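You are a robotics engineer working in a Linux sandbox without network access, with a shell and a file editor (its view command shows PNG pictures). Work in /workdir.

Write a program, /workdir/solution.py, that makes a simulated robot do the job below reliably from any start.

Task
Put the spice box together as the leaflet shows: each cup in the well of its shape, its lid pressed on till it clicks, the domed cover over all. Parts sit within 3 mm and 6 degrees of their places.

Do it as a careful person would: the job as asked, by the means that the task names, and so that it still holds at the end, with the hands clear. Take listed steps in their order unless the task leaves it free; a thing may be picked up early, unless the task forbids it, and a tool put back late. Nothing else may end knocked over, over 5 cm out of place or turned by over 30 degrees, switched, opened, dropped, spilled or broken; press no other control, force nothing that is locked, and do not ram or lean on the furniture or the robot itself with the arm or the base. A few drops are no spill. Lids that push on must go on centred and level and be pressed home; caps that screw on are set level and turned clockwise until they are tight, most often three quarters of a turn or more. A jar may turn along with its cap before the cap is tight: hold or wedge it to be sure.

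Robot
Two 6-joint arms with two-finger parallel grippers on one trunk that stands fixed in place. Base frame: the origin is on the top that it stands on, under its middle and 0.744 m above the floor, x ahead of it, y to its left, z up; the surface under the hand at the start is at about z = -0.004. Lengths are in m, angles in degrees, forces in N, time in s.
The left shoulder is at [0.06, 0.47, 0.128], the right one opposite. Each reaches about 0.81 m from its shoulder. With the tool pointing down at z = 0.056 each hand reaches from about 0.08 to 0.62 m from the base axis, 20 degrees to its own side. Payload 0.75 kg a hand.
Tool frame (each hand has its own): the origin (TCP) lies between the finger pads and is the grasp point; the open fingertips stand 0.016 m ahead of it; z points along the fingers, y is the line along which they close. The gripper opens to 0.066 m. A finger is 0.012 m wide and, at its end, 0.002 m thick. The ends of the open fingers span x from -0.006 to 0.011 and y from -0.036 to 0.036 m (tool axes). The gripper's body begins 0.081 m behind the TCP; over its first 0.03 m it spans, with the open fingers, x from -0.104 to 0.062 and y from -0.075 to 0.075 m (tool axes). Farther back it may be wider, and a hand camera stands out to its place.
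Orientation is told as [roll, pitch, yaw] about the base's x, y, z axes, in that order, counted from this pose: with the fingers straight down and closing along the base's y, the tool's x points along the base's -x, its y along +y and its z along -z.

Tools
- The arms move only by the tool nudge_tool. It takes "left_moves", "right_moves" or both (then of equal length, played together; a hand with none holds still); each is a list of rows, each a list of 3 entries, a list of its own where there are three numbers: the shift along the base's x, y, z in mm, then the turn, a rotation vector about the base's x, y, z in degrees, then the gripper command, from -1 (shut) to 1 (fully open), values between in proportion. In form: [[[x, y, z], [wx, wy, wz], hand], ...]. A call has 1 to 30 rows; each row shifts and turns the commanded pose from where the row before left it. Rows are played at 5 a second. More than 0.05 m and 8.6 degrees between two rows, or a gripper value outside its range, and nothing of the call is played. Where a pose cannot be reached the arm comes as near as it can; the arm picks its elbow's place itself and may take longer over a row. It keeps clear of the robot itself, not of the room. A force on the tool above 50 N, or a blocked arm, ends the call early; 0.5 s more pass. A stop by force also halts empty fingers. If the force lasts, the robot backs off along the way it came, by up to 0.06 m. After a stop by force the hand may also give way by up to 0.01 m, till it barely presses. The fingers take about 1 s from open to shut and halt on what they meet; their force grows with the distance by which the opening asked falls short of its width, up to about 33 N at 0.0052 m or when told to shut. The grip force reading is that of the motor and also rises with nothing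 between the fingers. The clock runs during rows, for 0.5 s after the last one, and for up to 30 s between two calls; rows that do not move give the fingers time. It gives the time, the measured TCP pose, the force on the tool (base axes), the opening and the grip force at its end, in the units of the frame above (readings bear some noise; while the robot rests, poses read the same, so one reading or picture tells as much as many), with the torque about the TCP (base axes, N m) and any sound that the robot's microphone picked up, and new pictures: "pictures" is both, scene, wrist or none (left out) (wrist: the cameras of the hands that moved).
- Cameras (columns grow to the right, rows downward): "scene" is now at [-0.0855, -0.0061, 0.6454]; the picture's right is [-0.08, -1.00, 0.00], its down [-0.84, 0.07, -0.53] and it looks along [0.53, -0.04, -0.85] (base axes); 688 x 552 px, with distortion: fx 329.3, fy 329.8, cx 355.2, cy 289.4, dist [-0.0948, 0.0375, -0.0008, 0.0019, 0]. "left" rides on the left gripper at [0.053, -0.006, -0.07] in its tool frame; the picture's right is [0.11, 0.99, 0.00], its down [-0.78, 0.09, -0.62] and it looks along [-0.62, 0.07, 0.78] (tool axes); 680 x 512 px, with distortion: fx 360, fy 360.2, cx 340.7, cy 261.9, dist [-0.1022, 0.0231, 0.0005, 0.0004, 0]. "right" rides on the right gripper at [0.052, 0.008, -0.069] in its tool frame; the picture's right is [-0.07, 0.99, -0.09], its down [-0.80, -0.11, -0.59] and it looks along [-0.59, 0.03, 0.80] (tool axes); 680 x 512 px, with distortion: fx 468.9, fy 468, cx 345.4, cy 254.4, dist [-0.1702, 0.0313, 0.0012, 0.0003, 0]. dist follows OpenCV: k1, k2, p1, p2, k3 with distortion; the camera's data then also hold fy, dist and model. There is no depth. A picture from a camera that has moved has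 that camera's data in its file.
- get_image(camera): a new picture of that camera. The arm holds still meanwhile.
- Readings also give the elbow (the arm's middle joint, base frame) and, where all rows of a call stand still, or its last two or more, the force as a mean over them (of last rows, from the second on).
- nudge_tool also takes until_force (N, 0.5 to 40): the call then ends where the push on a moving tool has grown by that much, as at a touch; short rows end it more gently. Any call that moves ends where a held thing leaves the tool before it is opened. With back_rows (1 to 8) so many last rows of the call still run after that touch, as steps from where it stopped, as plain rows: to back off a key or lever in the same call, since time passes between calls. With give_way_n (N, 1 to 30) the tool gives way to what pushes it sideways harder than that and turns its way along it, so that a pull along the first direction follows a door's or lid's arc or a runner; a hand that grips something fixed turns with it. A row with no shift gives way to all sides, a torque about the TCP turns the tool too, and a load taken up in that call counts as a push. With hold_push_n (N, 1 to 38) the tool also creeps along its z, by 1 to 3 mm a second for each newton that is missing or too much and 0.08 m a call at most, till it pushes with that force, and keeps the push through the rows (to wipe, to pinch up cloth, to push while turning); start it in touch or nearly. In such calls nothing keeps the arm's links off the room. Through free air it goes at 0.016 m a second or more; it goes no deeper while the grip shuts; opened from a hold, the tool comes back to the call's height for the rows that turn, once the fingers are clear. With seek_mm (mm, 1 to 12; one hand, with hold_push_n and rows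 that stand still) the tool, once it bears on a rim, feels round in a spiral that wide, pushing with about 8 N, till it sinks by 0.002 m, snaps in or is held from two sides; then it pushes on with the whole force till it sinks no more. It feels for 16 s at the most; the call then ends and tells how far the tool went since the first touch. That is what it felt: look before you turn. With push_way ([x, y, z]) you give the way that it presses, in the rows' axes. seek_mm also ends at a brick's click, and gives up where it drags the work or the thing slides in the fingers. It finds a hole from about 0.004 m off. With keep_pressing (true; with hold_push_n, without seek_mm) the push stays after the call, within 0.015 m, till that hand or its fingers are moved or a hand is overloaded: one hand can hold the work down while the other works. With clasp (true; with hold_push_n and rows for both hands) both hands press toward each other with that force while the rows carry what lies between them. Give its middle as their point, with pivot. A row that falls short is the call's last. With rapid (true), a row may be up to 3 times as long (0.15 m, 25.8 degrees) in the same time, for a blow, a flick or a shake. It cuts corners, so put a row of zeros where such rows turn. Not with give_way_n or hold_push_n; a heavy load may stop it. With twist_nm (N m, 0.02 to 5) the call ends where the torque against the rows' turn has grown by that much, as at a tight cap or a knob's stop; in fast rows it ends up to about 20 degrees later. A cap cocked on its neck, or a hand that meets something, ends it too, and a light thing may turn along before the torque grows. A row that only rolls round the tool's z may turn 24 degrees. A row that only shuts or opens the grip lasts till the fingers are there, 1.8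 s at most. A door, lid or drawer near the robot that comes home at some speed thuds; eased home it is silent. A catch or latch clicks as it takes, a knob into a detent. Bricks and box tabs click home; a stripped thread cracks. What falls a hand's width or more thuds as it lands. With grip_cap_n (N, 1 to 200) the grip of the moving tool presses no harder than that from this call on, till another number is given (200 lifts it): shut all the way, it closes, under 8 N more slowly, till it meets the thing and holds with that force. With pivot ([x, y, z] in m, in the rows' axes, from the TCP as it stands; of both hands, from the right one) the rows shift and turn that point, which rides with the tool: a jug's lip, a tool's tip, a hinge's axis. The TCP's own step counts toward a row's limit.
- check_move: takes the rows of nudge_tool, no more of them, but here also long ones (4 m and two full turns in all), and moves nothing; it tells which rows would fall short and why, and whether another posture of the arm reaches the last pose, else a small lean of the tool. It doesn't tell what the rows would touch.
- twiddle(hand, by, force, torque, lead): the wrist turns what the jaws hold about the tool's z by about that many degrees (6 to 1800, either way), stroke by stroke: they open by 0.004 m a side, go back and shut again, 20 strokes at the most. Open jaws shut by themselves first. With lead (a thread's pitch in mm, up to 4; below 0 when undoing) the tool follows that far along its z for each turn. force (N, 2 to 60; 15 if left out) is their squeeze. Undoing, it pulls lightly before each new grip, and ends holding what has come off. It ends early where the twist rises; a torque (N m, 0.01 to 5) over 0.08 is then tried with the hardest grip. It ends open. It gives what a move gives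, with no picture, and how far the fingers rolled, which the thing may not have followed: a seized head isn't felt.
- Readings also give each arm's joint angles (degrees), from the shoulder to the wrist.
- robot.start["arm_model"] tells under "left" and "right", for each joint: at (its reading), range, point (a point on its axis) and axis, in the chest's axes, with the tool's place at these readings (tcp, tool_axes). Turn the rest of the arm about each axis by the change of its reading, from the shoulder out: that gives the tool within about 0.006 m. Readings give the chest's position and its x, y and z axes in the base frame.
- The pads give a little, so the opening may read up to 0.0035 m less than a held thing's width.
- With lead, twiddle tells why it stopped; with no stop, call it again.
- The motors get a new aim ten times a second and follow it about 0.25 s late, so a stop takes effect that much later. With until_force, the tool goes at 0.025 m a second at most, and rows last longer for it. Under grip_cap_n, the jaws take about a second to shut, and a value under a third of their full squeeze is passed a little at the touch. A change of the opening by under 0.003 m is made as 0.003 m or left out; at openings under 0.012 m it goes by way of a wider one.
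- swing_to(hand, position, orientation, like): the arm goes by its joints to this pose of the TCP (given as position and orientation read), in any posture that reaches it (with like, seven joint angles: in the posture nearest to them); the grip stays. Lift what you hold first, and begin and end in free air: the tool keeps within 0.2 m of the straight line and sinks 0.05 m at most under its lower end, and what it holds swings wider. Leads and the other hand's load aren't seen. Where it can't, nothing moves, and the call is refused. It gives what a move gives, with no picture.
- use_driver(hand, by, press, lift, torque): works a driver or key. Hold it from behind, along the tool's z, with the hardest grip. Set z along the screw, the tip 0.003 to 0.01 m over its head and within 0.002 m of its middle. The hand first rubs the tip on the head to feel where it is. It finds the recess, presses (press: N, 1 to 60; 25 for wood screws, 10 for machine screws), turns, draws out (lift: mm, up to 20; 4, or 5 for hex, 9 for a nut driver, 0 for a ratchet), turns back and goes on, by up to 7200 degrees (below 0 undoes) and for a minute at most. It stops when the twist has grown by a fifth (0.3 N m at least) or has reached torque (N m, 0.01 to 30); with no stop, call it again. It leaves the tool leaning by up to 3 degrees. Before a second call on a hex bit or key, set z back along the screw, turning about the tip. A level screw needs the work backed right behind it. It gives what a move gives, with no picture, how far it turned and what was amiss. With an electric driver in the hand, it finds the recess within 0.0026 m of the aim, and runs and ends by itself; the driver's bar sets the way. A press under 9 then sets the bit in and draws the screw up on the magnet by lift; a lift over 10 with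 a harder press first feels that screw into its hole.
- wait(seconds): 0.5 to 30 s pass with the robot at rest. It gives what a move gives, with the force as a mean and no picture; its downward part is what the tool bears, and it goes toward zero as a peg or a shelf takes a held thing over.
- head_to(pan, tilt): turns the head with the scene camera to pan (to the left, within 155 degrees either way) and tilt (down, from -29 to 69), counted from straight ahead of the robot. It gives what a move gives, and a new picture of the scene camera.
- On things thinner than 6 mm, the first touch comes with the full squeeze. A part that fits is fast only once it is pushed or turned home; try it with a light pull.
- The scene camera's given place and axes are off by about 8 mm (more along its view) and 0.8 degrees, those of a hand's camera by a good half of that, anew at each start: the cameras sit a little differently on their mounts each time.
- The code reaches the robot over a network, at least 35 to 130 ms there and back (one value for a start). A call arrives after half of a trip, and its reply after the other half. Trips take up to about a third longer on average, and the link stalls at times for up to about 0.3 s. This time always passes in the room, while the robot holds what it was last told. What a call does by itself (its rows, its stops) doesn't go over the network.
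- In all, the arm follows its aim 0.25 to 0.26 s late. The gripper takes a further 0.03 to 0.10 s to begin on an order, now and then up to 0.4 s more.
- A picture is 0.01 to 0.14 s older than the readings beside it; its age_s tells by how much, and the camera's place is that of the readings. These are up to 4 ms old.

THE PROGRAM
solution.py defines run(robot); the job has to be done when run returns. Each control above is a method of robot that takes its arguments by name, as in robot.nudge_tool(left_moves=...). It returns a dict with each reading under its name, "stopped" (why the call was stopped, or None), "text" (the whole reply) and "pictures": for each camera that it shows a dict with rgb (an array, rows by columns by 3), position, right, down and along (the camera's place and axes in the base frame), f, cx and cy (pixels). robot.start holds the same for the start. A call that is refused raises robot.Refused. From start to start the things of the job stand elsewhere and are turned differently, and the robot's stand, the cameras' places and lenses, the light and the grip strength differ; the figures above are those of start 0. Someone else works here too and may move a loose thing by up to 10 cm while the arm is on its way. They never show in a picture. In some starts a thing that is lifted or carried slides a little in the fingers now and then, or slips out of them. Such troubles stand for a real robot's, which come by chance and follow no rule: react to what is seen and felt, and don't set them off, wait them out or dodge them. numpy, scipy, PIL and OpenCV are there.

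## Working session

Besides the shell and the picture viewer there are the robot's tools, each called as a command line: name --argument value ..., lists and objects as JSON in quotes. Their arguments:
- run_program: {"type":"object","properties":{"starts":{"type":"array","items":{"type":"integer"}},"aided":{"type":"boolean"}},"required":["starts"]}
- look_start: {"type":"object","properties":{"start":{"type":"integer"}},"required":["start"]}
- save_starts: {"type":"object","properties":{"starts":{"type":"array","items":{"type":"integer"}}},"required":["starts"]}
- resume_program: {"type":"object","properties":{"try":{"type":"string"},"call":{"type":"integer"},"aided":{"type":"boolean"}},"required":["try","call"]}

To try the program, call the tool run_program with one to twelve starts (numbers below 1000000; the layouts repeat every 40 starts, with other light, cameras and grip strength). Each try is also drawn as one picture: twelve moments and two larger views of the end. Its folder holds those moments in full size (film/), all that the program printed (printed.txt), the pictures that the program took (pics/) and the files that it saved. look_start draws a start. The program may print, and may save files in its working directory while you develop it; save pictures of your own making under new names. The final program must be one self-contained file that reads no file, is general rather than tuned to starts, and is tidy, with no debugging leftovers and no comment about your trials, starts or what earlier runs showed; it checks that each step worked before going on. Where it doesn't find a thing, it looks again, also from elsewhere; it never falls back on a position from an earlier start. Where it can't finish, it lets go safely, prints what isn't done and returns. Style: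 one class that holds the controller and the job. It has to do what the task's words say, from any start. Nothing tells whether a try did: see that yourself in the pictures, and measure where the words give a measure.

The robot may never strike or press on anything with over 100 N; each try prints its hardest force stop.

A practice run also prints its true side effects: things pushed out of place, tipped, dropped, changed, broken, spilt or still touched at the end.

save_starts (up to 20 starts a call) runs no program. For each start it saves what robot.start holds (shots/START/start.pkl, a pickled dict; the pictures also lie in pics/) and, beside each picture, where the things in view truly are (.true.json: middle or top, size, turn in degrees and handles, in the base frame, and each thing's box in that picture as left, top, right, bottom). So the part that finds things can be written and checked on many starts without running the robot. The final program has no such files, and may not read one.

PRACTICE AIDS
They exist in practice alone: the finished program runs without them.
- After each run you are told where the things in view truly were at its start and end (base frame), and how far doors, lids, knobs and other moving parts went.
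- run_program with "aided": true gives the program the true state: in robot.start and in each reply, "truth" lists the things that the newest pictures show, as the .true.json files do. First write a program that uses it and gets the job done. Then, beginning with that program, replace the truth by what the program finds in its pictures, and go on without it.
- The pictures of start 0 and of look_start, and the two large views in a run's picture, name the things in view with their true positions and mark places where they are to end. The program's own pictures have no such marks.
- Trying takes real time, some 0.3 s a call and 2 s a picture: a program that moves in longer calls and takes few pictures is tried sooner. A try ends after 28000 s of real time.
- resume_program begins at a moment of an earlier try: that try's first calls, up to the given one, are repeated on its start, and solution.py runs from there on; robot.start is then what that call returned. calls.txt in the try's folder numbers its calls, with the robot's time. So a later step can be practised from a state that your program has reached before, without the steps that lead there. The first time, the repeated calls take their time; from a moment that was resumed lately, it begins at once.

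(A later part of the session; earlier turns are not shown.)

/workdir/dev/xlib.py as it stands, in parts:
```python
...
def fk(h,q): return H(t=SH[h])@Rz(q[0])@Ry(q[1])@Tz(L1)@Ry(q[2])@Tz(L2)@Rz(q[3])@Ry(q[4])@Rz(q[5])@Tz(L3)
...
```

View /tmp/m.png

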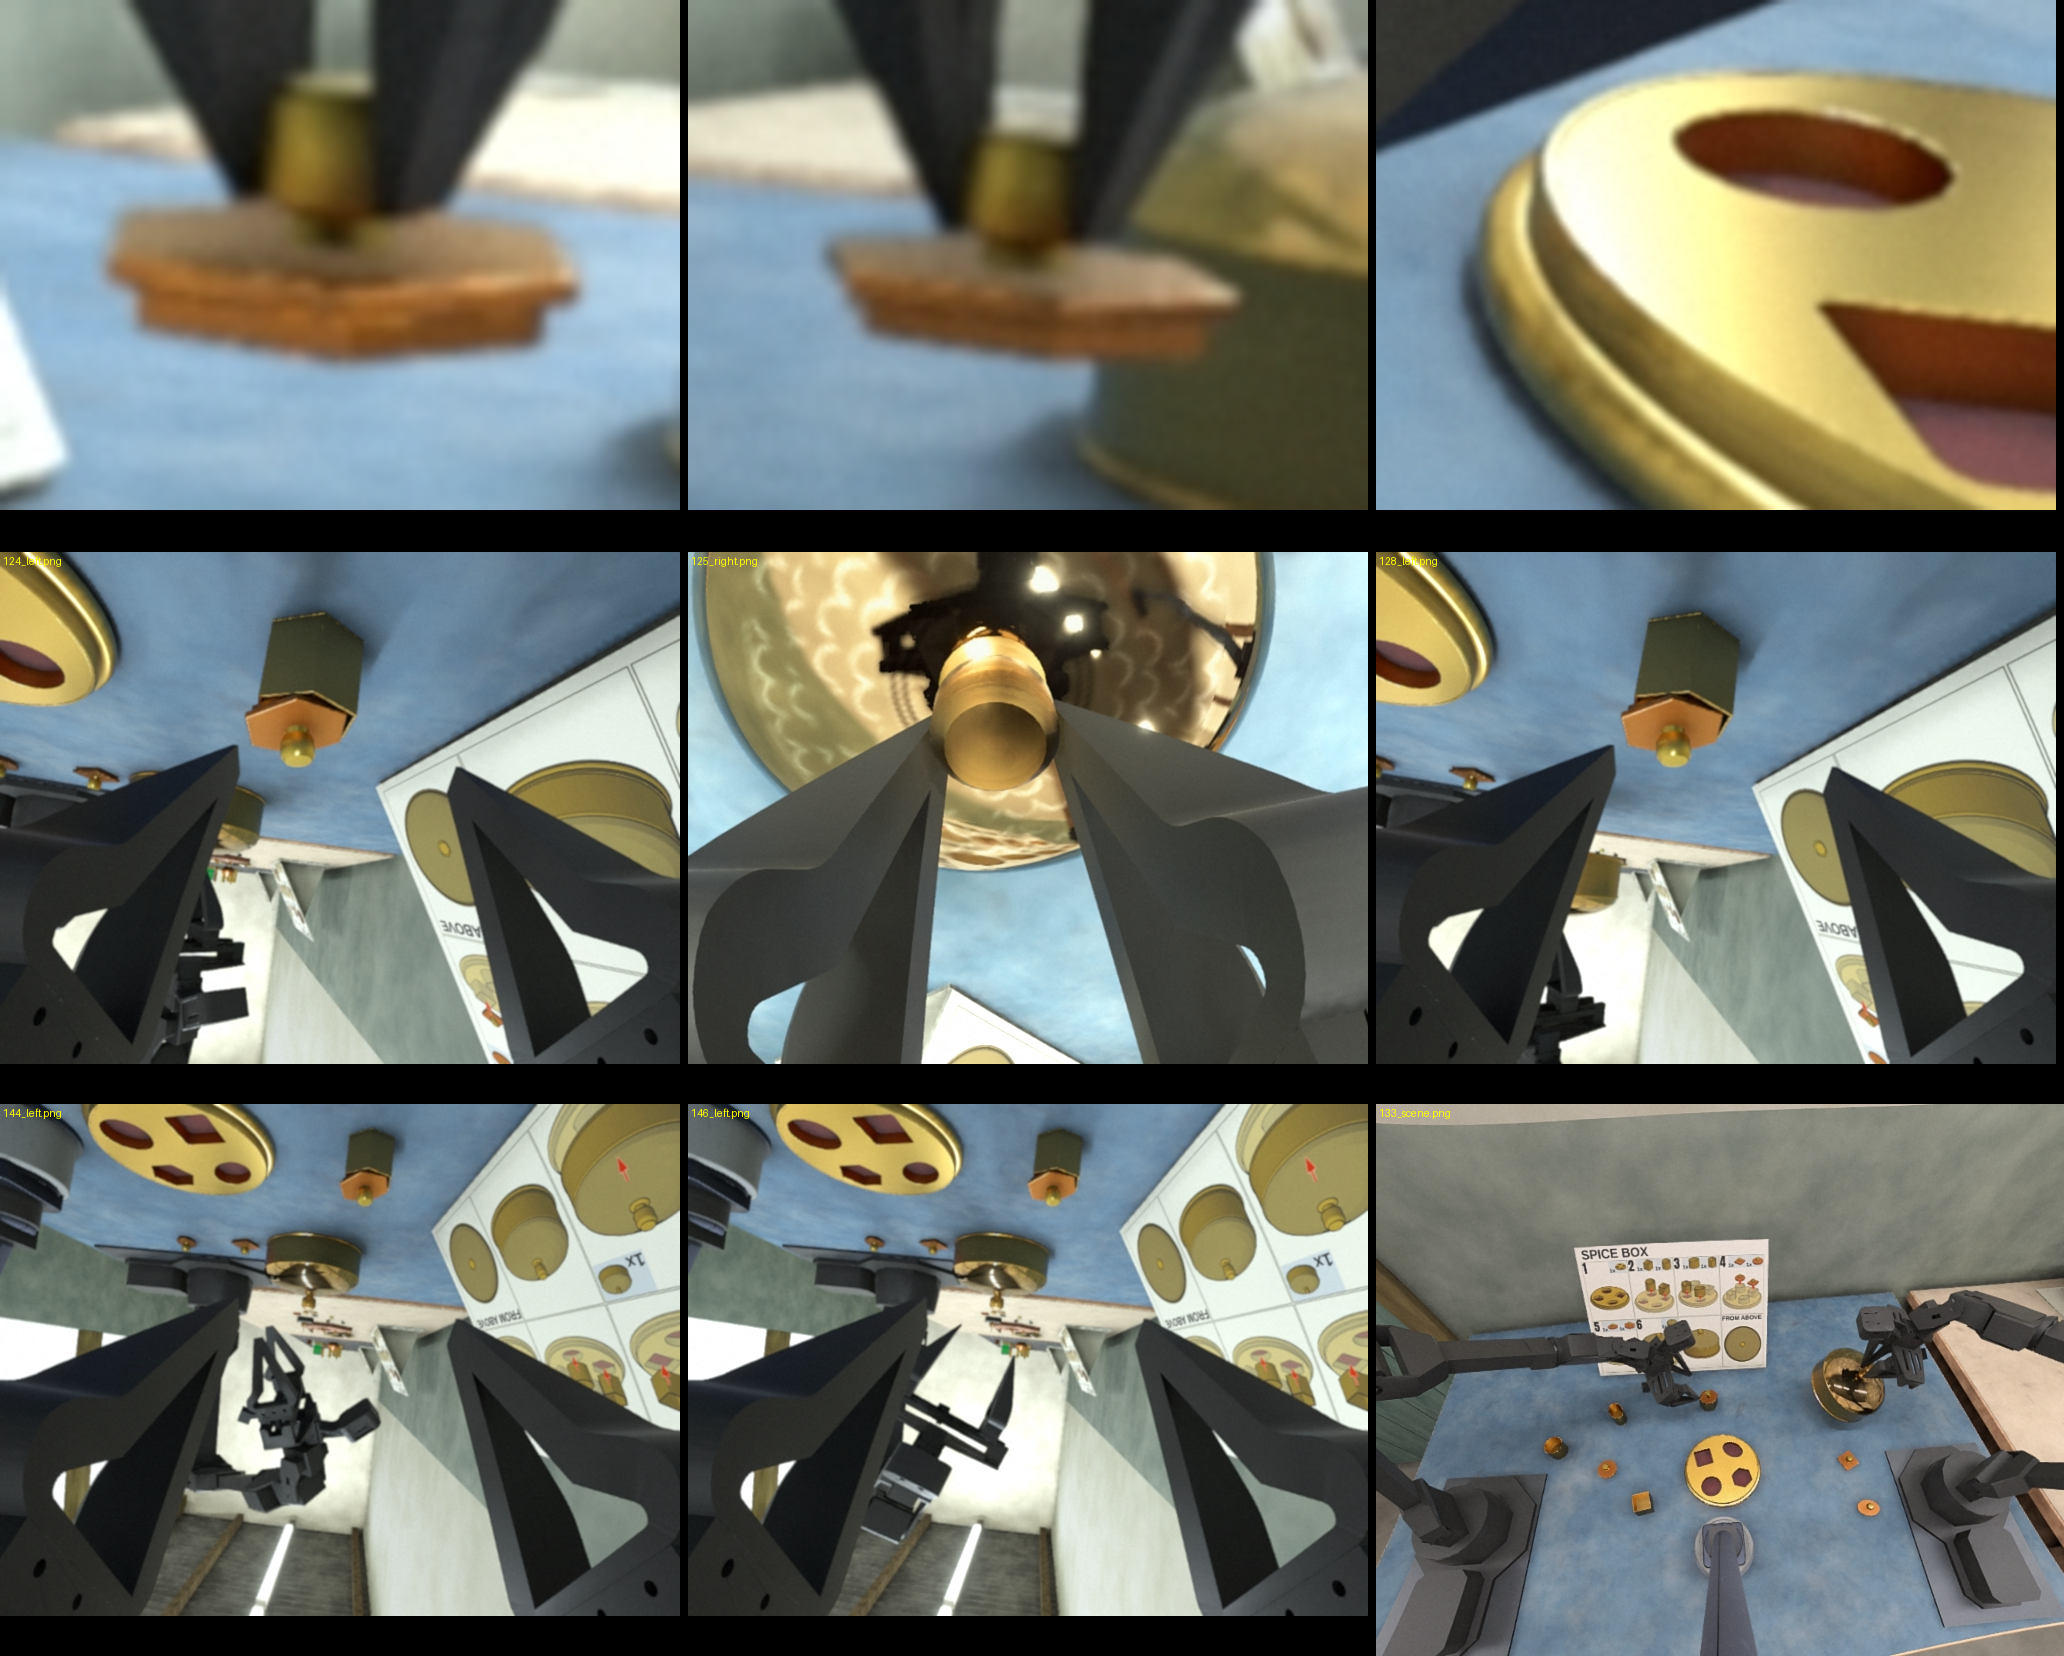

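```bash
cd /workdir; ls; ls dev runs; cat dev/xlib.py; cat dev/x4.py
```

```text
dev
pics
runs
shots
solution.py
start0
dev:
a2.py
a3.py
a4.py
a5.py
a6.py
b0.py
cal.pkl
mont.py
truth.py
v0.py
x1.py
x2.py
x3.py
x4.py
xlib.py

runs:
002_start0
003_start0
003_start1
003_start12
003_start6
004_start0
005_start0
005_start6
import numpy as np, pickle, cv2
from scipy.spatial.transform import Rotation as Rot
np.set_printoptions(suppress=True,linewidth=200,precision=2)
R0=np.diag([-1.,1,-1])
inv=np.linalg.inv
def rpy(o): return Rot.from_euler('xyz',o,degrees=True).as_matrix()@R0
def rv(v): return Rot.from_rotvec(v,degrees=True).as_matrix()
def logr(R): return Rot.from_matrix(R).as_rotvec(degrees=True)
def H(R=np.eye(3),t=(0,0,0)):
    T=np.eye(4);T[:3,:3]=R;T[:3,3]=t;return T
def ap(T,X): return X@T[:3,:3].T+T[:3,3]
L1,L2,L3=305.94,300.,199.7
SH={'left':np.array([60,470,128.]),'right':np.array([60,-470,128.])}
def Rz(a): return H(rv([0,0,a]))
def Ry(a): return H(rv([0,a,0]))
def Rx(a): return H(rv([a,0,0]))
def Tz(a): return H(t=[0,0,a])
def fk(h,q): return H(t=SH[h])@Rz(q[0])@Ry(q[1])@Tz(L1)@Ry(q[2])@Tz(L2)@Rz(q[3])@Ry(q[4])@Rz(q[5])@Tz(L3)
def ik(h,T):
    w=T[:3,3]-L3*T[:3,2]-SH[h];r=np.hypot(w[0],w[1])
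    c=(w@w-L1*L1-L2*L2)/(2*L1*L2);b=np.arccos(np.clip(c,-1,1))
    q=np.degrees([np.arctan2(w[1],w[0]),np.arctan2(r,w[2])-np.arctan2(L2*np.sin(b),L1+L2*np.cos(b)),b])
    M=(Rz(q[0])@Ry(q[1]+q[2]))[:3,:3].T@T[:3,:3]
    return np.r_[q,np.degrees([np.arctan2(M[1,2],M[0,2]),np.arccos(np.clip(M[2,2],-1,1)),np.arctan2(M[2,1],-M[2,0])])]
LO=np.array([-150,-85,22,-100,20,-165]);HI=np.array([150,78,160,100,120,165])
def okq(q): return (q>LO).all() and (q<HI).all()
BODY=np.array([[x,y,z] for x in(-104,-20,75) for y in(-75,0,75) for z in(-81,-140)]+[[0,y,16] for y in(-36,0,36)]+[[0,y,-40] for y in(-70,70)]+[[60,0,-50],[0,0,-200]],float)
class X:
    def __init__(s,robot):
        s.r=robot; s.last=robot.start; s.log=[('start',{},robot.start,{})]
        s.g={'left':1.,'right':1.}; s.T={}
        s.C={h:s.pose(h) for h in SH}
        s.mount={}
        for h in SH:
            p=robot.start['pictures'][h];R=np.array([p['right'],p['down'],p['along']]).T;u,_,v=np.linalg.svd(R)
            s.mount[h]=inv(s.pose(h))@H(u@v,np.array(p['position'])*1000)
        s.note(robot.start)
    def note(s,o):
        for t in o.get('truth',[]): s.T[t['name']]=t
    def obj(s,n):
        t=s.T[n];return H(rv([0,0,t['yaw']]),[t['centre'][0]*1000,t['centre'][1]*1000,t['foot_top_z'][0]*1000])
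    def clear(s,T):
        P=ap(T,BODY);Lf=ap(inv(s.obj('leaflet')),P);sz=np.array(s.T['leaflet']['size'])*1000
        d1=np.maximum.reduce([abs(Lf[:,0])-sz[0]/2,Lf[:,2]-sz[2],(abs(Lf[:,1])-sz[1]/2*(1-Lf[:,2]/sz[2]))*.94]).min()
        c=P-s.obj('domed cover')[:3,3];r=np.hypot(c[:,0],c[:,1])
        d2=np.maximum(r-80,c[:,2]-100+r*.5).min()
        d3=(np.hypot(P[:,0],P[:,1])-40).min()
        return min(d1,d2,d3)
    def call(s,name,tag='',**k):
        try: o=getattr(s.r,name)(**k)
        except s.r.Refused as e:
            print('REFUSED',name,e); return None
        if 'left_position' in o or 'right_position' in o: s.last=o
        s.log.append((name+':'+tag,k,o,dict(s.C)))
        s.note(o)
        if o.get('stopped'): print('STOPPED',name,tag,o['stopped'])
        return o
    def pose(s,h): return H(rpy(s.last[h+'_orientation']),np.array(s.last[h+'_position'])*1000)
    def play(s,h,poses,tag='',**k):
        while poses:
            rows=[]
            for T in poses[:30]:
                C=s.C[h];rows.append([(T[:3,3]-C[:3,3]).tolist(),logr(T[:3,:3]@C[:3,:3].T).tolist(),s.g[h]]);s.C[h]=T
            poses=poses[30:]
            o=s.call('nudge_tool',tag,**{h+'_moves':rows},**k)
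        return o
    def jpath(s,h,T):
        a=ik(h,s.C[h]);b=ik(h,T)
        n=int(max(1,np.ceil(max(np.linalg.norm(T[:3,3]-s.C[h][:3,3])/25,np.linalg.norm(b-a)/5.5,abs(b-a)[0]/4))))
        return [fk(h,a+(b-a)*i/n) for i in range(1,n+1)]
    def lpath(s,h,T,step=20,astep=6):
        C=s.C[h];d=T[:3,3]-C[:3,3];w=logr(T[:3,:3]@C[:3,:3].T)
        n=int(max(1,np.ceil(max(np.linalg.norm(d)/step,np.linalg.norm(w)/astep))))
        return [H(rv(w*i/n)@C[:3,:3],C[:3,3]+d*i/n) for i in range(1,n+1)]
    def jgo(s,h,T,**k): p=s.jpath(h,T); return s.play(h,p+[T],**k)
    def lgo(s,h,T,step=20,still=1,**k): p=s.lpath(h,T,step); return s.play(h,p+[T]*still,**k)
    def park(s,h):
        q=ik(h,s.C[h]);s.jgo(h,fk(h,[q[0],-15,105,0,90,0]));s.jgo(h,fk(h,[10 if h=='left' else -10,-15,105,0,90,0]))
    def pic(s,c,tag=''):
        return s.call('get_image',tag,camera=c)
    def save(s):
        for l in s.log:
            for p in l[2]['pictures'].values():
                if 'rgb' in p: p['png']=cv2.imencode('.png',p.pop('rgb'))[1]
        pickle.dump(s.log,open('log.pkl','wb'))
def jac(h,q):
    T=fk(h,q);J=np.zeros((6,6))
    for j in range(6):
        d=np.zeros(6);d[j]=.01;U=fk(h,q+d)
        J[:3,j]=(U[:3,3]-T[:3,3])/.01;J[3:,j]=logr(U[:3,:3]@T[:3,:3].T)/.01
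    return J
def torques(h,q,F,M):
    J=jac(h,q);return J[:3].T@np.array(F)*57.2958/1000+J[3:].T@np.array(M)
BAND=np.array([.3,.75,.6,.17,.2,.45])
def sag(q):
    s=lambda a:np.sin(np.radians(a));c=lambda a:np.cos(np.radians(a))
    f=q[1]+q[2];zr=s(f)*c(q[4])+c(f)*s(q[4])*c(q[3])
    return np.array([0,-.75*(s(q[1])+s(f)*.6+zr*.2),-.55*(s(f)+zr*.3),.8*s(f)*s(q[4])*s(q[3]),-.9*(c(f)*s(q[4])+s(f)*c(q[4])*c(q[3])),0])
class Y(X):
    def setup(s,dq):
        s.dq=dq; s.e={h:np.zeros(6) for h in SH}
        for h in SH:
            q=ik(h,s.pose(h));s.C[h]=H(R0,fk(h,q+sag(q)*.6)[:3,3])
    def true(s,h): return fk(h,ik(h,s.pose(h))+s.dq[h])
    def q(s,h): return ik(h,s.pose(h))
    def move(s,h,T,step=20,joint=False,still=1,band=1.,quiet=False,**k):
        A=s.true(h);d=T[:3,3]-A[:3,3];w=logr(T[:3,:3]@A[:3,:3].T);q0=s.q(h)
        n=int(max(1,np.ceil(max(np.linalg.norm(d)/step,np.linalg.norm(w)/5))))
        if joint:
            b=ik(h,T)-s.dq[h];n=max(n,int(np.linalg.norm(b-q0)/4.5));qs=[q0+(b-q0)*i/n for i in range(1,n+1)]
        else: qs=[ik(h,H(rv(w*i/n)@A[:3,:3],A[:3,3]+d*i/n))-s.dq[h] for i in range(1,n+1)]
        off=ik(h,s.C[h])-q0-sag(q0)-s.e[h]
        e=s.e[h].copy();P=[];prev=q0.copy()
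        for q in qs:
            mv=abs(q-prev)>.03;e=np.where(mv,np.sign(q-prev)*BAND*band,e);prev=np.where(mv,q,prev)
            P.append(fk(h,q+sag(q)+e+off))
        o=s.play(h,P+P[-1:]*still,**k)
        err=s.q(h)-qs[-1]
        s.e[h]=np.clip(e-err,-BAND,BAND)
        s.e[h]=np.where((s.q(h)-q0)*np.sign(e)>.1,np.sign(e)*BAND,s.e[h])
        if not quiet: print(h[0],k.get('tag',''),'dq',(qs[-1]-q0).round(1),'err',err,'off',off,'xyz',s.true(h)[:3,3]-T[:3,3],o[h+'_contact_force'],o[h+'_grip_width'],[l for l in o['text'].split('\n') if 'sound' in l or 'heard' in l or 'click' in l])
        return o
    def grip(s,h,w,**k):
        s.g[h]=float(np.clip((w-33)/34,-1,1)) if w>0 else -1.
        o=s.play(h,[s.C[h]]*2,**k);print('grip',w,o[h+'_grip_width'],o[h+'_grasp_force'],o['t']);return o
def run(robot):
    x=X(robot);rng=np.random.default_rng(0)
    try:
        for h in SH: x.park(h)
        out=[]
        for h,q0 in (('right',[0,48,58,0,74,0.]),('left',[-20,55,40,8,65,20.])):
            q0=np.array(q0);q0[0]=-25 if h=='right' else 10;q0[1]-=12
            T=fk(h,q0);x.jgo(h,T)
            o=x.call('swing_to',hand=h,position=(T[:3,3]/1000).tolist(),orientation=Rot.from_matrix(T[:3,:3]@R0).as_euler('xyz',degrees=True).tolist())
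            print(o['t'],'swing',q0-ik(h,x.pose(h)),[l for l in o['text'].split('\n') if not l.startswith(('left_','right','chest','head'))])
            def go(qs,tag):
                o=x.play(h,[fk(h,q) for q in qs]);out.append((h,tag,qs[-1]-q0,ik(h,x.pose(h))-q0,o['t']))
            go([q0],'zero');print(out[-1])
            amp=np.array([.8,1.6,1.4,.6,.6,1.])
            for a in np.r_[np.linspace(0,1,9),np.linspace(1,-1,17)[1:],np.linspace(-1,1,17)[1:]]: go([q0+a*amp],'all')
            for j in range(3):
                for a in np.r_[np.linspace(0,1,4),np.linspace(1,-1,13)[1:],np.linspace(-1,1,13)[1:]]: go([q0+a*amp*np.eye(6)[j]],'j%d'%j)
            q=q0
            for n in (1,4):
                for i in range(20):
                    t=q0+rng.uniform(-2,2,6)*amp;go([q+(t-q)*k/n for k in range(1,n+1)],'r%d'%n);q=t
                    if i<6: go([q]*5,'rest')
            for i in range(20):
                t=q0+rng.uniform(-2,2,6)*amp
                go([t]+[t+a*BAND for a in (1.5,1.5,-1.3,-1.3,1.1,1.1,-.9,-.9,.7,.7,-.5,-.5,.3,.3,0)],'dither')
        pickle.dump(out,open('out.pkl','wb'))
    finally:
        pass
```

```bash
cd /workdir; cat dev/v0.py dev/b0.py dev/a6.py dev/mont.py dev/truth.py
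```

```text
import numpy as np, cv2, pickle, sys
from scipy.spatial.transform import Rotation as Rot
from scipy.optimize import least_squares
from mont import mont
np.set_printoptions(suppress=True,linewidth=200,precision=3)
def rv(v): return Rot.from_rotvec(v,degrees=True).as_matrix()
def logr(R): return Rot.from_matrix(R).as_rotvec(degrees=True)
R0=np.diag([-1.,1,-1])
def rpy(o): return Rot.from_euler('xyz',o,degrees=True).as_matrix()@R0
def H(R=np.eye(3),t=(0,0,0)):
    T=np.eye(4);T[:3,:3]=R;T[:3,3]=t;return T
inv=np.linalg.inv
def ap(T,X): return X@T[:3,:3].T+T[:3,3]
def campose(p):
    R=np.array([p['right'],p['down'],p['along']]).T
    u,_,v=np.linalg.svd(R)
    return H(u@v,np.array(p['position'])*1000)
def proj(p,X):
    x=X[...,0]/X[...,2];y=X[...,1]/X[...,2];r=np.minimum(x*x+y*y,3)
    k1,k2,p1,p2,k3=p['dist']
    d=1+r*(k1+r*(k2+r*k3))
    return np.stack([p['f']*(x*d+2*p1*x*y+p2*(r+2*x*x))+p['cx'],p['fy']*(y*d+p1*(r+2*y*y)+2*p2*x*y)+p['cy']],-1)
def rect(p,Tco,half,res,z=0):
    a=np.arange(-half,half,res);X,Y=np.meshgrid(a,-a)
    uv=proj(p,ap(Tco,np.stack([X,Y,0*X+z],-1))).astype(np.float32)
    return cv2.remap(p['rgb'],uv[...,0],uv[...,1],cv2.INTER_CUBIC)
def sample(im,uv):
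    uv=uv.astype(np.float32)
    return cv2.remap(im,uv[...,0],uv[...,1],cv2.INTER_LINEAR)
def load(run):
    L=pickle.load(open(f'/workdir/runs/{run}/log.pkl','rb'))
    for l in L:
        for p in l[2]['pictures'].values():
            if 'png' in p: p['rgb']=cv2.imdecode(p.pop('png'),1)
    return L
from v0 import *
def poly_pts(V,n,margin=0.12):
    P=[];N=[]
    for a,b in zip(V,np.roll(V,-1,0)):
        s=np.linspace(margin,1-margin,n)[:,None];P.append(a+s*(b-a));d=(b-a)/np.linalg.norm(b-a);N.append(np.tile([d[1],-d[0]],(n,1)))
    return np.vstack(P),np.vstack(N)
def ell(a,b,n=48):
    t=np.arange(n)*2*np.pi/n;P=np.c_[a*np.cos(t),b*np.sin(t)];N=np.c_[b*np.cos(t),a*np.sin(t)]
    return P,N/np.linalg.norm(N,axis=1)[:,None]
def ngon(k,ap_,n,ph):
    t=np.arange(k)*2*np.pi/k+ph;return poly_pts(ap_/np.cos(np.pi/k)*np.c_[np.cos(t),np.sin(t)],n)
def wells(q,a=31.5):
    out=[]
    for (P,N),c,ang in zip([ngon(4,q[0],12,np.pi/4),ell(q[1],q[1]),ngon(6,q[2],8,0),ell(q[3],q[4])],[(1,1),(-1,1),(-1,-1),(1,-1)],[0,0,0,45]):
        R=rv([0,0,ang])[:2,:2];out.append((P@R.T+np.array(c)*a,N@R.T))
    P=np.vstack([o[0] for o in out]);N=np.vstack([o[1] for o in out])
    if len(q)>5:
        P[48:96]+=q[5:7];P[144:]+=q[7:9]
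    return np.c_[P,0*P[:,0]],np.c_[N,0*N[:,0]]
Q=np.array([17.2,20.2,18.9,22.7,16.2])
def upd(T,d): return T@H(rv(d[3:6]),d[:3])
def fingers(p):
    im=cv2.GaussianBlur(p['rgb'],(0,0),1.5).astype(float)
    m=((im.max(2)-im.min(2)<18)&(im.max(2)<125)).astype(np.uint8)
    m=cv2.morphologyEx(m,cv2.MORPH_OPEN,np.ones((9,9),np.uint8))
    return cv2.dilate(m,np.ones((13,13),np.uint8))
def feat(p):
    im=p['rgb'].astype(np.float32)
    return cv2.GaussianBlur(im[...,1],(0,0),0.7)
def edges(p,F,M,T,P,N,rng):
    uv=proj(p,ap(T,P));Tn=np.c_[-N[:,1],N[:,0],0*N[:,0]]
    t=proj(p,ap(T,P+0.1*Tn))-uv;t/=np.linalg.norm(t,axis=1)[:,None]
    n=np.c_[t[:,1],-t[:,0]];n*=np.sign(((proj(p,ap(T,P+0.1*N))-uv)*n).sum(1))[:,None]
    s=np.arange(-rng,rng+.1,0.5)
    g=uv[:,None]+s[None,:,None]*n[:,None]
    pr=sum(sample(F,g+n[:,None]+k*t[:,None])-sample(F,g-n[:,None]+k*t[:,None]) for k in(-1,0,1))/3
    k=np.clip(pr.argmax(1),1,len(s)-2);i=np.arange(len(k))
    a,b,c=pr[i,k-1],pr[i,k],pr[i,k+1]
    off=s[k]+0.5*np.clip(0.5*(a-c)/np.minimum(a-2*b+c,-1e-6),-1,1)
    e=uv+off[:,None]*n
    ok=(b>15)&(sample(M,e[None])[0]==0)&(sample(M,uv[None])[0]==0)&(e[:,0]>4)&(e[:,1]>4)&(e[:,0]<F.shape[1]-5)&(e[:,1]<F.shape[0]-5)
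    return e,n,ok
def coarse(p,T,q,a):
    im=rect(p,T,120,1.).astype(np.float32)
    m=((im[...,0]>1.25*im[...,1])&(im[...,0]>im[...,2])&(im[...,0]>40)).astype(np.float32)-0.5*((im[...,1]>0.8*im[...,0])&(im[...,1]>120))
    P,N=wells(q,a);t=np.zeros((140,140),np.float32)
    for k in range(4): cv2.fillPoly(t,[np.round(P[k*48:k*48+48,:2]*[1,-1]+70).astype(np.int32)],1)
    r=cv2.matchTemplate(m.astype(np.float32),t,cv2.TM_CCORR);_,_,_,l=cv2.minMaxLoc(r)
    return T@H(t=[l[0]-50,-(l[1]-50),0])
def fit(p,T,q=Q,a=31.5,co=True):
    F=feat(p);M=fingers(p);P,N=wells(q,a)
    if co:T=coarse(p,T,q,a)
    T0=T;d=np.zeros(6)
    for rng in (14,8,4,3):
        e,n,ok=edges(p,F,M,T,P,N,rng*min(1,200/T[2,3]+.2))
        f=lambda d:np.r_[((proj(p,ap(upd(T0,d),P))-e)*n).sum(1)[ok],d*[.02,.02,.02,.1,.1,.1]]
        r=least_squares(f,d,loss='cauchy',f_scale=rng/6);d=r.x;T=upd(T0,d)
    res=f(d)[:-6]
    return T,(e,n,ok),np.median(np.abs(res)) if len(res) else 9,int((np.abs(res)<1).sum())
def basetruth(o):
    b=[t for t in o['truth'] if 'base' in t['name']]
    if not b: return None
    b=b[0]
    return H(rv([0,0,b['yaw']]),[b['centre'][0]*1000,b['centre'][1]*1000,b['foot_top_z'][1]*1000])
from v0 import *
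np.set_printoptions(precision=2)
ims=[]
for s in (0,6):
    O=pickle.load(open(f'../runs/005_start{s}/out.pkl','rb'))
    for h in ('right','left'):
        for j in range(6):
            im=np.full((330,330,3),255,np.uint8);a=[.8,1.6,1.4,.6,.6,1.][j]*2.2
            m=np.mean([o[3][j]-o[2][j] for o in O if o[0]==h and o[1]=='dither'])
            pt=lambda o:(int(165+o[2][j]/a*160),int(165-(o[2][j]-o[3][j]+m)*130))
            for g in (-1,-.5,0,.5,1): im[int(165-g*130)]=200
            im[:,0]=0;im[0]=0
            for tag,c in (('all',(255,0,0)),('j%d'%j,(0,150,0))):
                P=[pt(o) for o in O if o[0]==h and o[1]==tag]
                if P: cv2.polylines(im,[np.array(P)],False,c)
            for tag,c in (('r1',(0,0,255)),('r4',(0,200,200)),('dither',(0,0,0)),('rest',(255,0,255))):
                for o in O:
                    if o[0]==h and o[1]==tag: cv2.circle(im,pt(o),2,c,-1 if tag!='rest' else 1)
            cv2.putText(im,f'{s} {h} q{j} sag {m:.2f}',(5,15),0,.45,(0,0,0));ims.append(im)
        print(s,h,np.std([o[3]-o[2] for o in O if o[0]==h and o[1]=='dither'],0))
mont(ims,6)
import sys
from PIL import Image, ImageDraw
def mont(files,cols=3,out='/tmp/m.png',scale=1,rot=False):
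    ims=[Image.open(f).convert('RGB') if isinstance(f,str) else Image.fromarray(f) for f in files]
    w=int(max(i.size[0] for i in ims)*scale);h=int(max(i.size[1] for i in ims)*scale)
    W=Image.new('RGB',(w*cols,h*((len(ims)+cols-1)//cols)))
    for k,i in enumerate(ims):
        i=i.resize((int(i.size[0]*scale),int(i.size[1]*scale)),Image.LANCZOS)
        if rot: i=i.rotate(180)
        if isinstance(files[k],str): ImageDraw.Draw(i).text((3,3),'/'.join(files[k].split('/')[-3:]),fill=(255,255,0))
        W.paste(i,(w*(k%cols),h*(k//cols)))
    W.save(out)
if __name__=='__main__':
    mont(sys.argv[3:],int(sys.argv[1]),scale=float(sys.argv[2]))
import json, numpy as np
def start_truth(s):
    T={}
    for c in ['left','right','scene']:
        for t in json.load(open(f'/workdir/shots/{s}/pics/000_{c}.true.json'))['things']: T[t['name']]=t
    return T
```

```bash
cd /workdir; sed -i 's/rng.uniform(-2,2,6)\*amp;go(\[q+/rng.uniform(-1,1,6)*amp*(.8 if n==1 else 1.5);go([q+/; s/t=q0+rng.uniform(-2,2,6)\*amp$/t=q0+rng.uniform(-1,1,6)*amp/; s/go(\[t\]+\[t+a\*BAND for a in (1.5,1.5,-1.3,-1.3,1.1,1.1,-.9,-.9,.7,.7,-.5,-.5,.3,.3,0)\],.dither.)/go([(q+t)\/2,t]+[t+a*BAND for a in (1.5,1.5,-1.3,-1.3,1.1,1.1,-.9,-.9,.7,.7,-.5,-.5,.3,.3,0)],"dither");q=t/' dev/x4.py; cat dev/x4.py; cat dev/xlib.py dev/x4.py > solution.py
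```

```text
def run(robot):
    x=X(robot);rng=np.random.default_rng(0)
    try:
        for h in SH: x.park(h)
        out=[]
        for h,q0 in (('right',[0,48,58,0,74,0.]),('left',[-20,55,40,8,65,20.])):
            q0=np.array(q0);q0[0]=-25 if h=='right' else 10;q0[1]-=12
            T=fk(h,q0);x.jgo(h,T)
            o=x.call('swing_to',hand=h,position=(T[:3,3]/1000).tolist(),orientation=Rot.from_matrix(T[:3,:3]@R0).as_euler('xyz',degrees=True).tolist())
            print(o['t'],'swing',q0-ik(h,x.pose(h)),[l for l in o['text'].split('\n') if not l.startswith(('left_','right','chest','head'))])
            def go(qs,tag):
                o=x.play(h,[fk(h,q) for q in qs]);out.append((h,tag,qs[-1]-q0,ik(h,x.pose(h))-q0,o['t']))
            go([q0],'zero');print(out[-1])
            amp=np.array([.8,1.6,1.4,.6,.6,1.])
            for a in np.r_[np.linspace(0,1,9),np.linspace(1,-1,17)[1:],np.linspace(-1,1,17)[1:]]: go([q0+a*amp],'all')
            for j in range(3):
                for a in np.r_[np.linspace(0,1,4),np.linspace(1,-1,13)[1:],np.linspace(-1,1,13)[1:]]: go([q0+a*amp*np.eye(6)[j]],'j%d'%j)
            q=q0
            for n in (1,4):
                for i in range(20):
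                    t=q0+rng.uniform(-1,1,6)*amp*(.8 if n==1 else 1.5);go([q+(t-q)*k/n for k in range(1,n+1)],'r%d'%n);q=t
                    if i<6: go([q]*5,'rest')
            for i in range(20):
                t=q0+rng.uniform(-1,1,6)*amp
                go([(q+t)/2,t]+[t+a*BAND for a in (1.5,1.5,-1.3,-1.3,1.1,1.1,-.9,-.9,.7,.7,-.5,-.5,.3,.3,0)],"dither");q=t
        pickle.dump(out,open('out.pkl','wb'))
    finally:
        pass
```

run_program --starts '[0,6]' --aided true

```text
start 0: the program ran to its end; ended at 504 s after 404 calls; force stops 2, the hardest at 66 N; side effects: none; picture: runs/006_start0/film.png
truly, at the start (base frame, m): spice box base middle [0.155, -0.007, 0.003], turned 12.0 degrees; round spice cup middle [0.219, 0.346, 0.012], turned -72.0 degrees; square spice cup middle [0.09, 0.151, 0.012], turned 101.0 degrees; hexagonal spice cup middle [0.314, 0.013, 0.012], turned 30.0 degrees; oval spice cup middle [0.294, 0.22, 0.012], turned -147.0 degrees; domed cover middle [0.272, -0.248, 0.043], turned -70.0 degrees; round copper lid middle [0.17, 0.233, 0.005], turned 120.0 degrees; square copper lid middle [0.152, -0.274, 0.005], turned 27.0 degrees; hexagonal copper lid middle [0.305, -0.045, 0.005], turned 57.0 degrees; oval copper lid middle [0.051, -0.289, 0.005], turned 82.0 degrees; leaflet middle [0.508, 0.073, 0.126], turned -91.0 degrees
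truly, at the end (base frame, m): spice box base middle [0.155, -0.007, 0.003], turned 12.0 degrees; round spice cup middle [0.219, 0.346, 0.012], turned -72.0 degrees; square spice cup middle [0.09, 0.151, 0.012], turned 101.0 degrees; hexagonal spice cup middle [0.314, 0.013, 0.012], turned 30.0 degrees; oval spice cup middle [0.294, 0.22, 0.012], turned -147.0 degrees; domed cover middle [0.272, -0.248, 0.043], turned -70.0 degrees; round copper lid middle [0.17, 0.233, 0.005], turned 120.0 degrees; square copper lid middle [0.152, -0.274, 0.005], turned 27.0 degrees; hexagonal copper lid middle [0.305, -0.045, 0.005], turned 57.0 degrees; oval copper lid middle [0.051, -0.289, 0.005], turned 82.0 degrees
20.6 swing [ 0.33 -0.4  -0.22 -0.19 -0.18  0.47] ['t: 20.6']
('right', 'zero', array([0., 0., 0., 0., 0., 0.]), array([-0.29,  0.44,  0.19,  0.18,  0.17, -0.43]), 21.4)
STOPPED nudge_tool  stopped in row 14 (left hand): the force on the tool passed its limit at 66 N (the readings are from after the stop); the commanded pose is now the measured one
STOPPED swing_to  stopped (left hand): the force on the tool passed its limit at 64 N (the readings are from after the stop); the commanded pose is now the measured one
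264.4 swing [ -1.01  18.17 -20.79   3.53  -9.53   4.5 ] ['t: 264.4', 'stops so far: 2, the hardest at 66 N', 'stopped (left hand): the force on the tool passed its limit at 64 N (the readings are from after the stop); the commanded pose is now the measured one']
('left', 'zero', array([0., 0., 0., 0., 0., 0.]), array([  1.01, -18.23,  20.91,  -3.49,   9.25,  -4.55]), 265.1)

start 6: the program ran to its end; ended at 494 s after 404 calls; force stops 0; side effects: none; picture: runs/006_start6/film.png
truly, at the start (base frame, m): spice box base middle [0.232, 0.006, 0.006], turned -35.0 degrees; round spice cup middle [0.239, 0.284, 0.015], turned -23.0 degrees; square spice cup middle [0.312, 0.231, 0.015], turned 158.0 degrees; hexagonal spice cup middle [0.058, 0.147, 0.015], turned 103.0 degrees; oval spice cup middle [0.415, -0.025, 0.015], turned 26.0 degrees; domed cover middle [0.35, -0.286, 0.046], turned 85.0 degrees; round copper lid middle [0.069, -0.342, 0.008], turned -85.0 degrees; square copper lid middle [0.343, -0.144, 0.008], turned -118.0 degrees; hexagonal copper lid middle [0.2, -0.289, 0.008], turned -74.0 degrees; oval copper lid middle [0.118, 0.326, 0.008], turned -95.0 degrees; leaflet middle [0.559, -0.049, 0.132], turned -96.0 degrees
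truly, at the end (base frame, m): spice box base middle [0.232, 0.006, 0.006], turned -35.0 degrees; round spice cup middle [0.239, 0.284, 0.015], turned -23.0 degrees; square spice cup middle [0.312, 0.231, 0.015], turned 158.0 degrees; hexagonal spice cup middle [0.058, 0.147, 0.015], turned 103.0 degrees; oval spice cup middle [0.415, -0.025, 0.015], turned 26.0 degrees; domed cover middle [0.35, -0.286, 0.046], turned 85.0 degrees; round copper lid middle [0.069, -0.342, 0.008], turned -85.0 degrees; square copper lid middle [0.343, -0.144, 0.008], turned -118.0 degrees; hexagonal copper lid middle [0.2, -0.289, 0.008], turned -74.0 degrees; oval copper lid middle [0.118, 0.326, 0.008], turned -95.0 degrees
18.3 swing [-0.19 -0.49 -0.94 -0.33 -0.18  0.2 ] ['t: 18.3']
('right', 'zero', array([0., 0., 0., 0., 0., 0.]), array([ 0.19,  0.49,  0.95,  0.33,  0.16, -0.2 ]), 19.0)
259.0 swing [-0.26 -0.64  0.05  0.18 -0.42 -0.07] ['t: 259.0']
('left', 'zero', array([0., 0., 0., 0., 0., 0.]), array([ 0.24,  0.6 ,  0.14, -0.06,  0.25, -0.03]), 259.7)
```

View /workdir/start0/pics/000_scene.png

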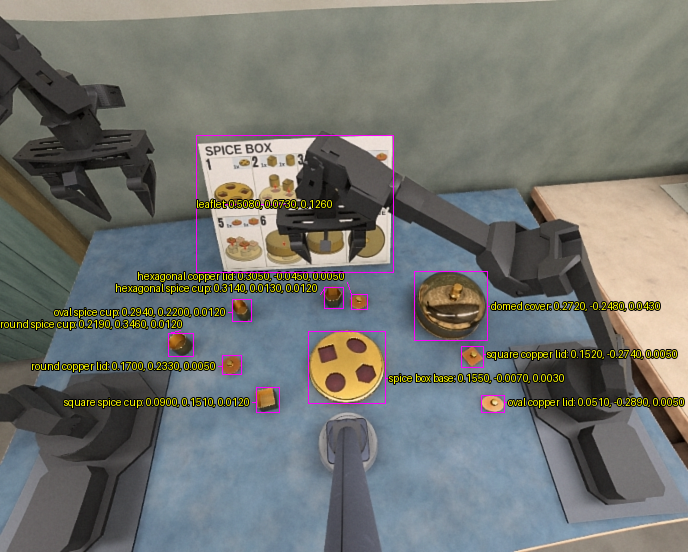

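View /workdir/runs/006_start0/film.png

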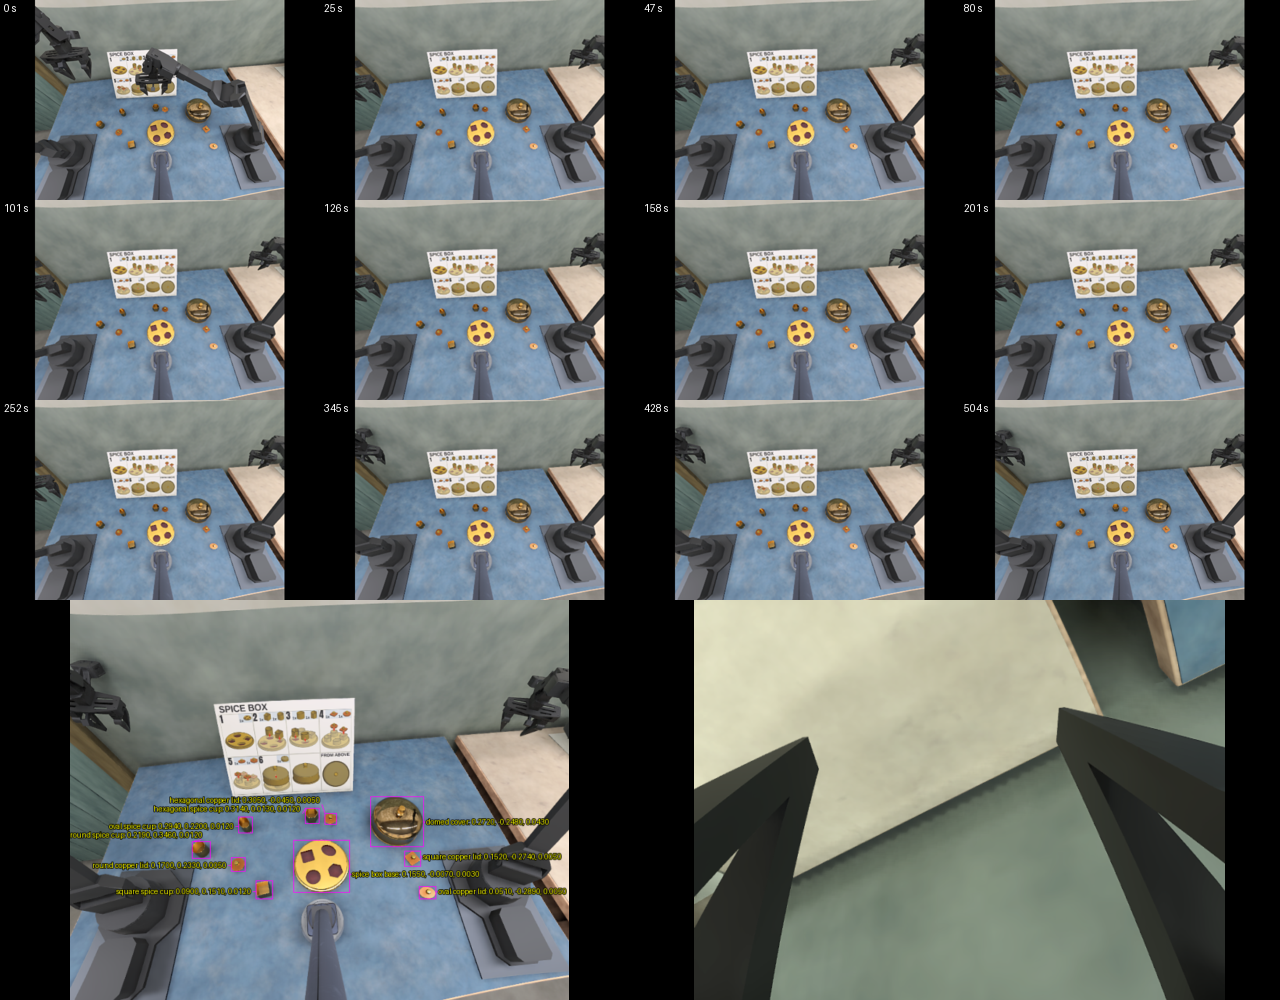

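```bash
cd /workdir/dev; sed -i 's/005_start/006_start/' a6.py; python3 a6.py; python3 -c "
from xlib import *
print(fk('left',[10,43,40,8,65,20.]))"
```

```text
0 right [0.06 0.11 0.21 0.08 0.18 0.11]
0 left [0.24 0.57 0.57 0.13 0.42 0.24]
6 right [0.1  0.15 0.24 0.08 0.16 0.13]
6 left [0.08 0.24 0.32 0.17 0.27 0.17]
[[ -0.86   0.11   0.5  658.35]
 [  0.25   0.94   0.22 601.08]
 [ -0.45   0.31  -0.84 220.7 ]
 [  0.     0.     0.     1.  ]]
```

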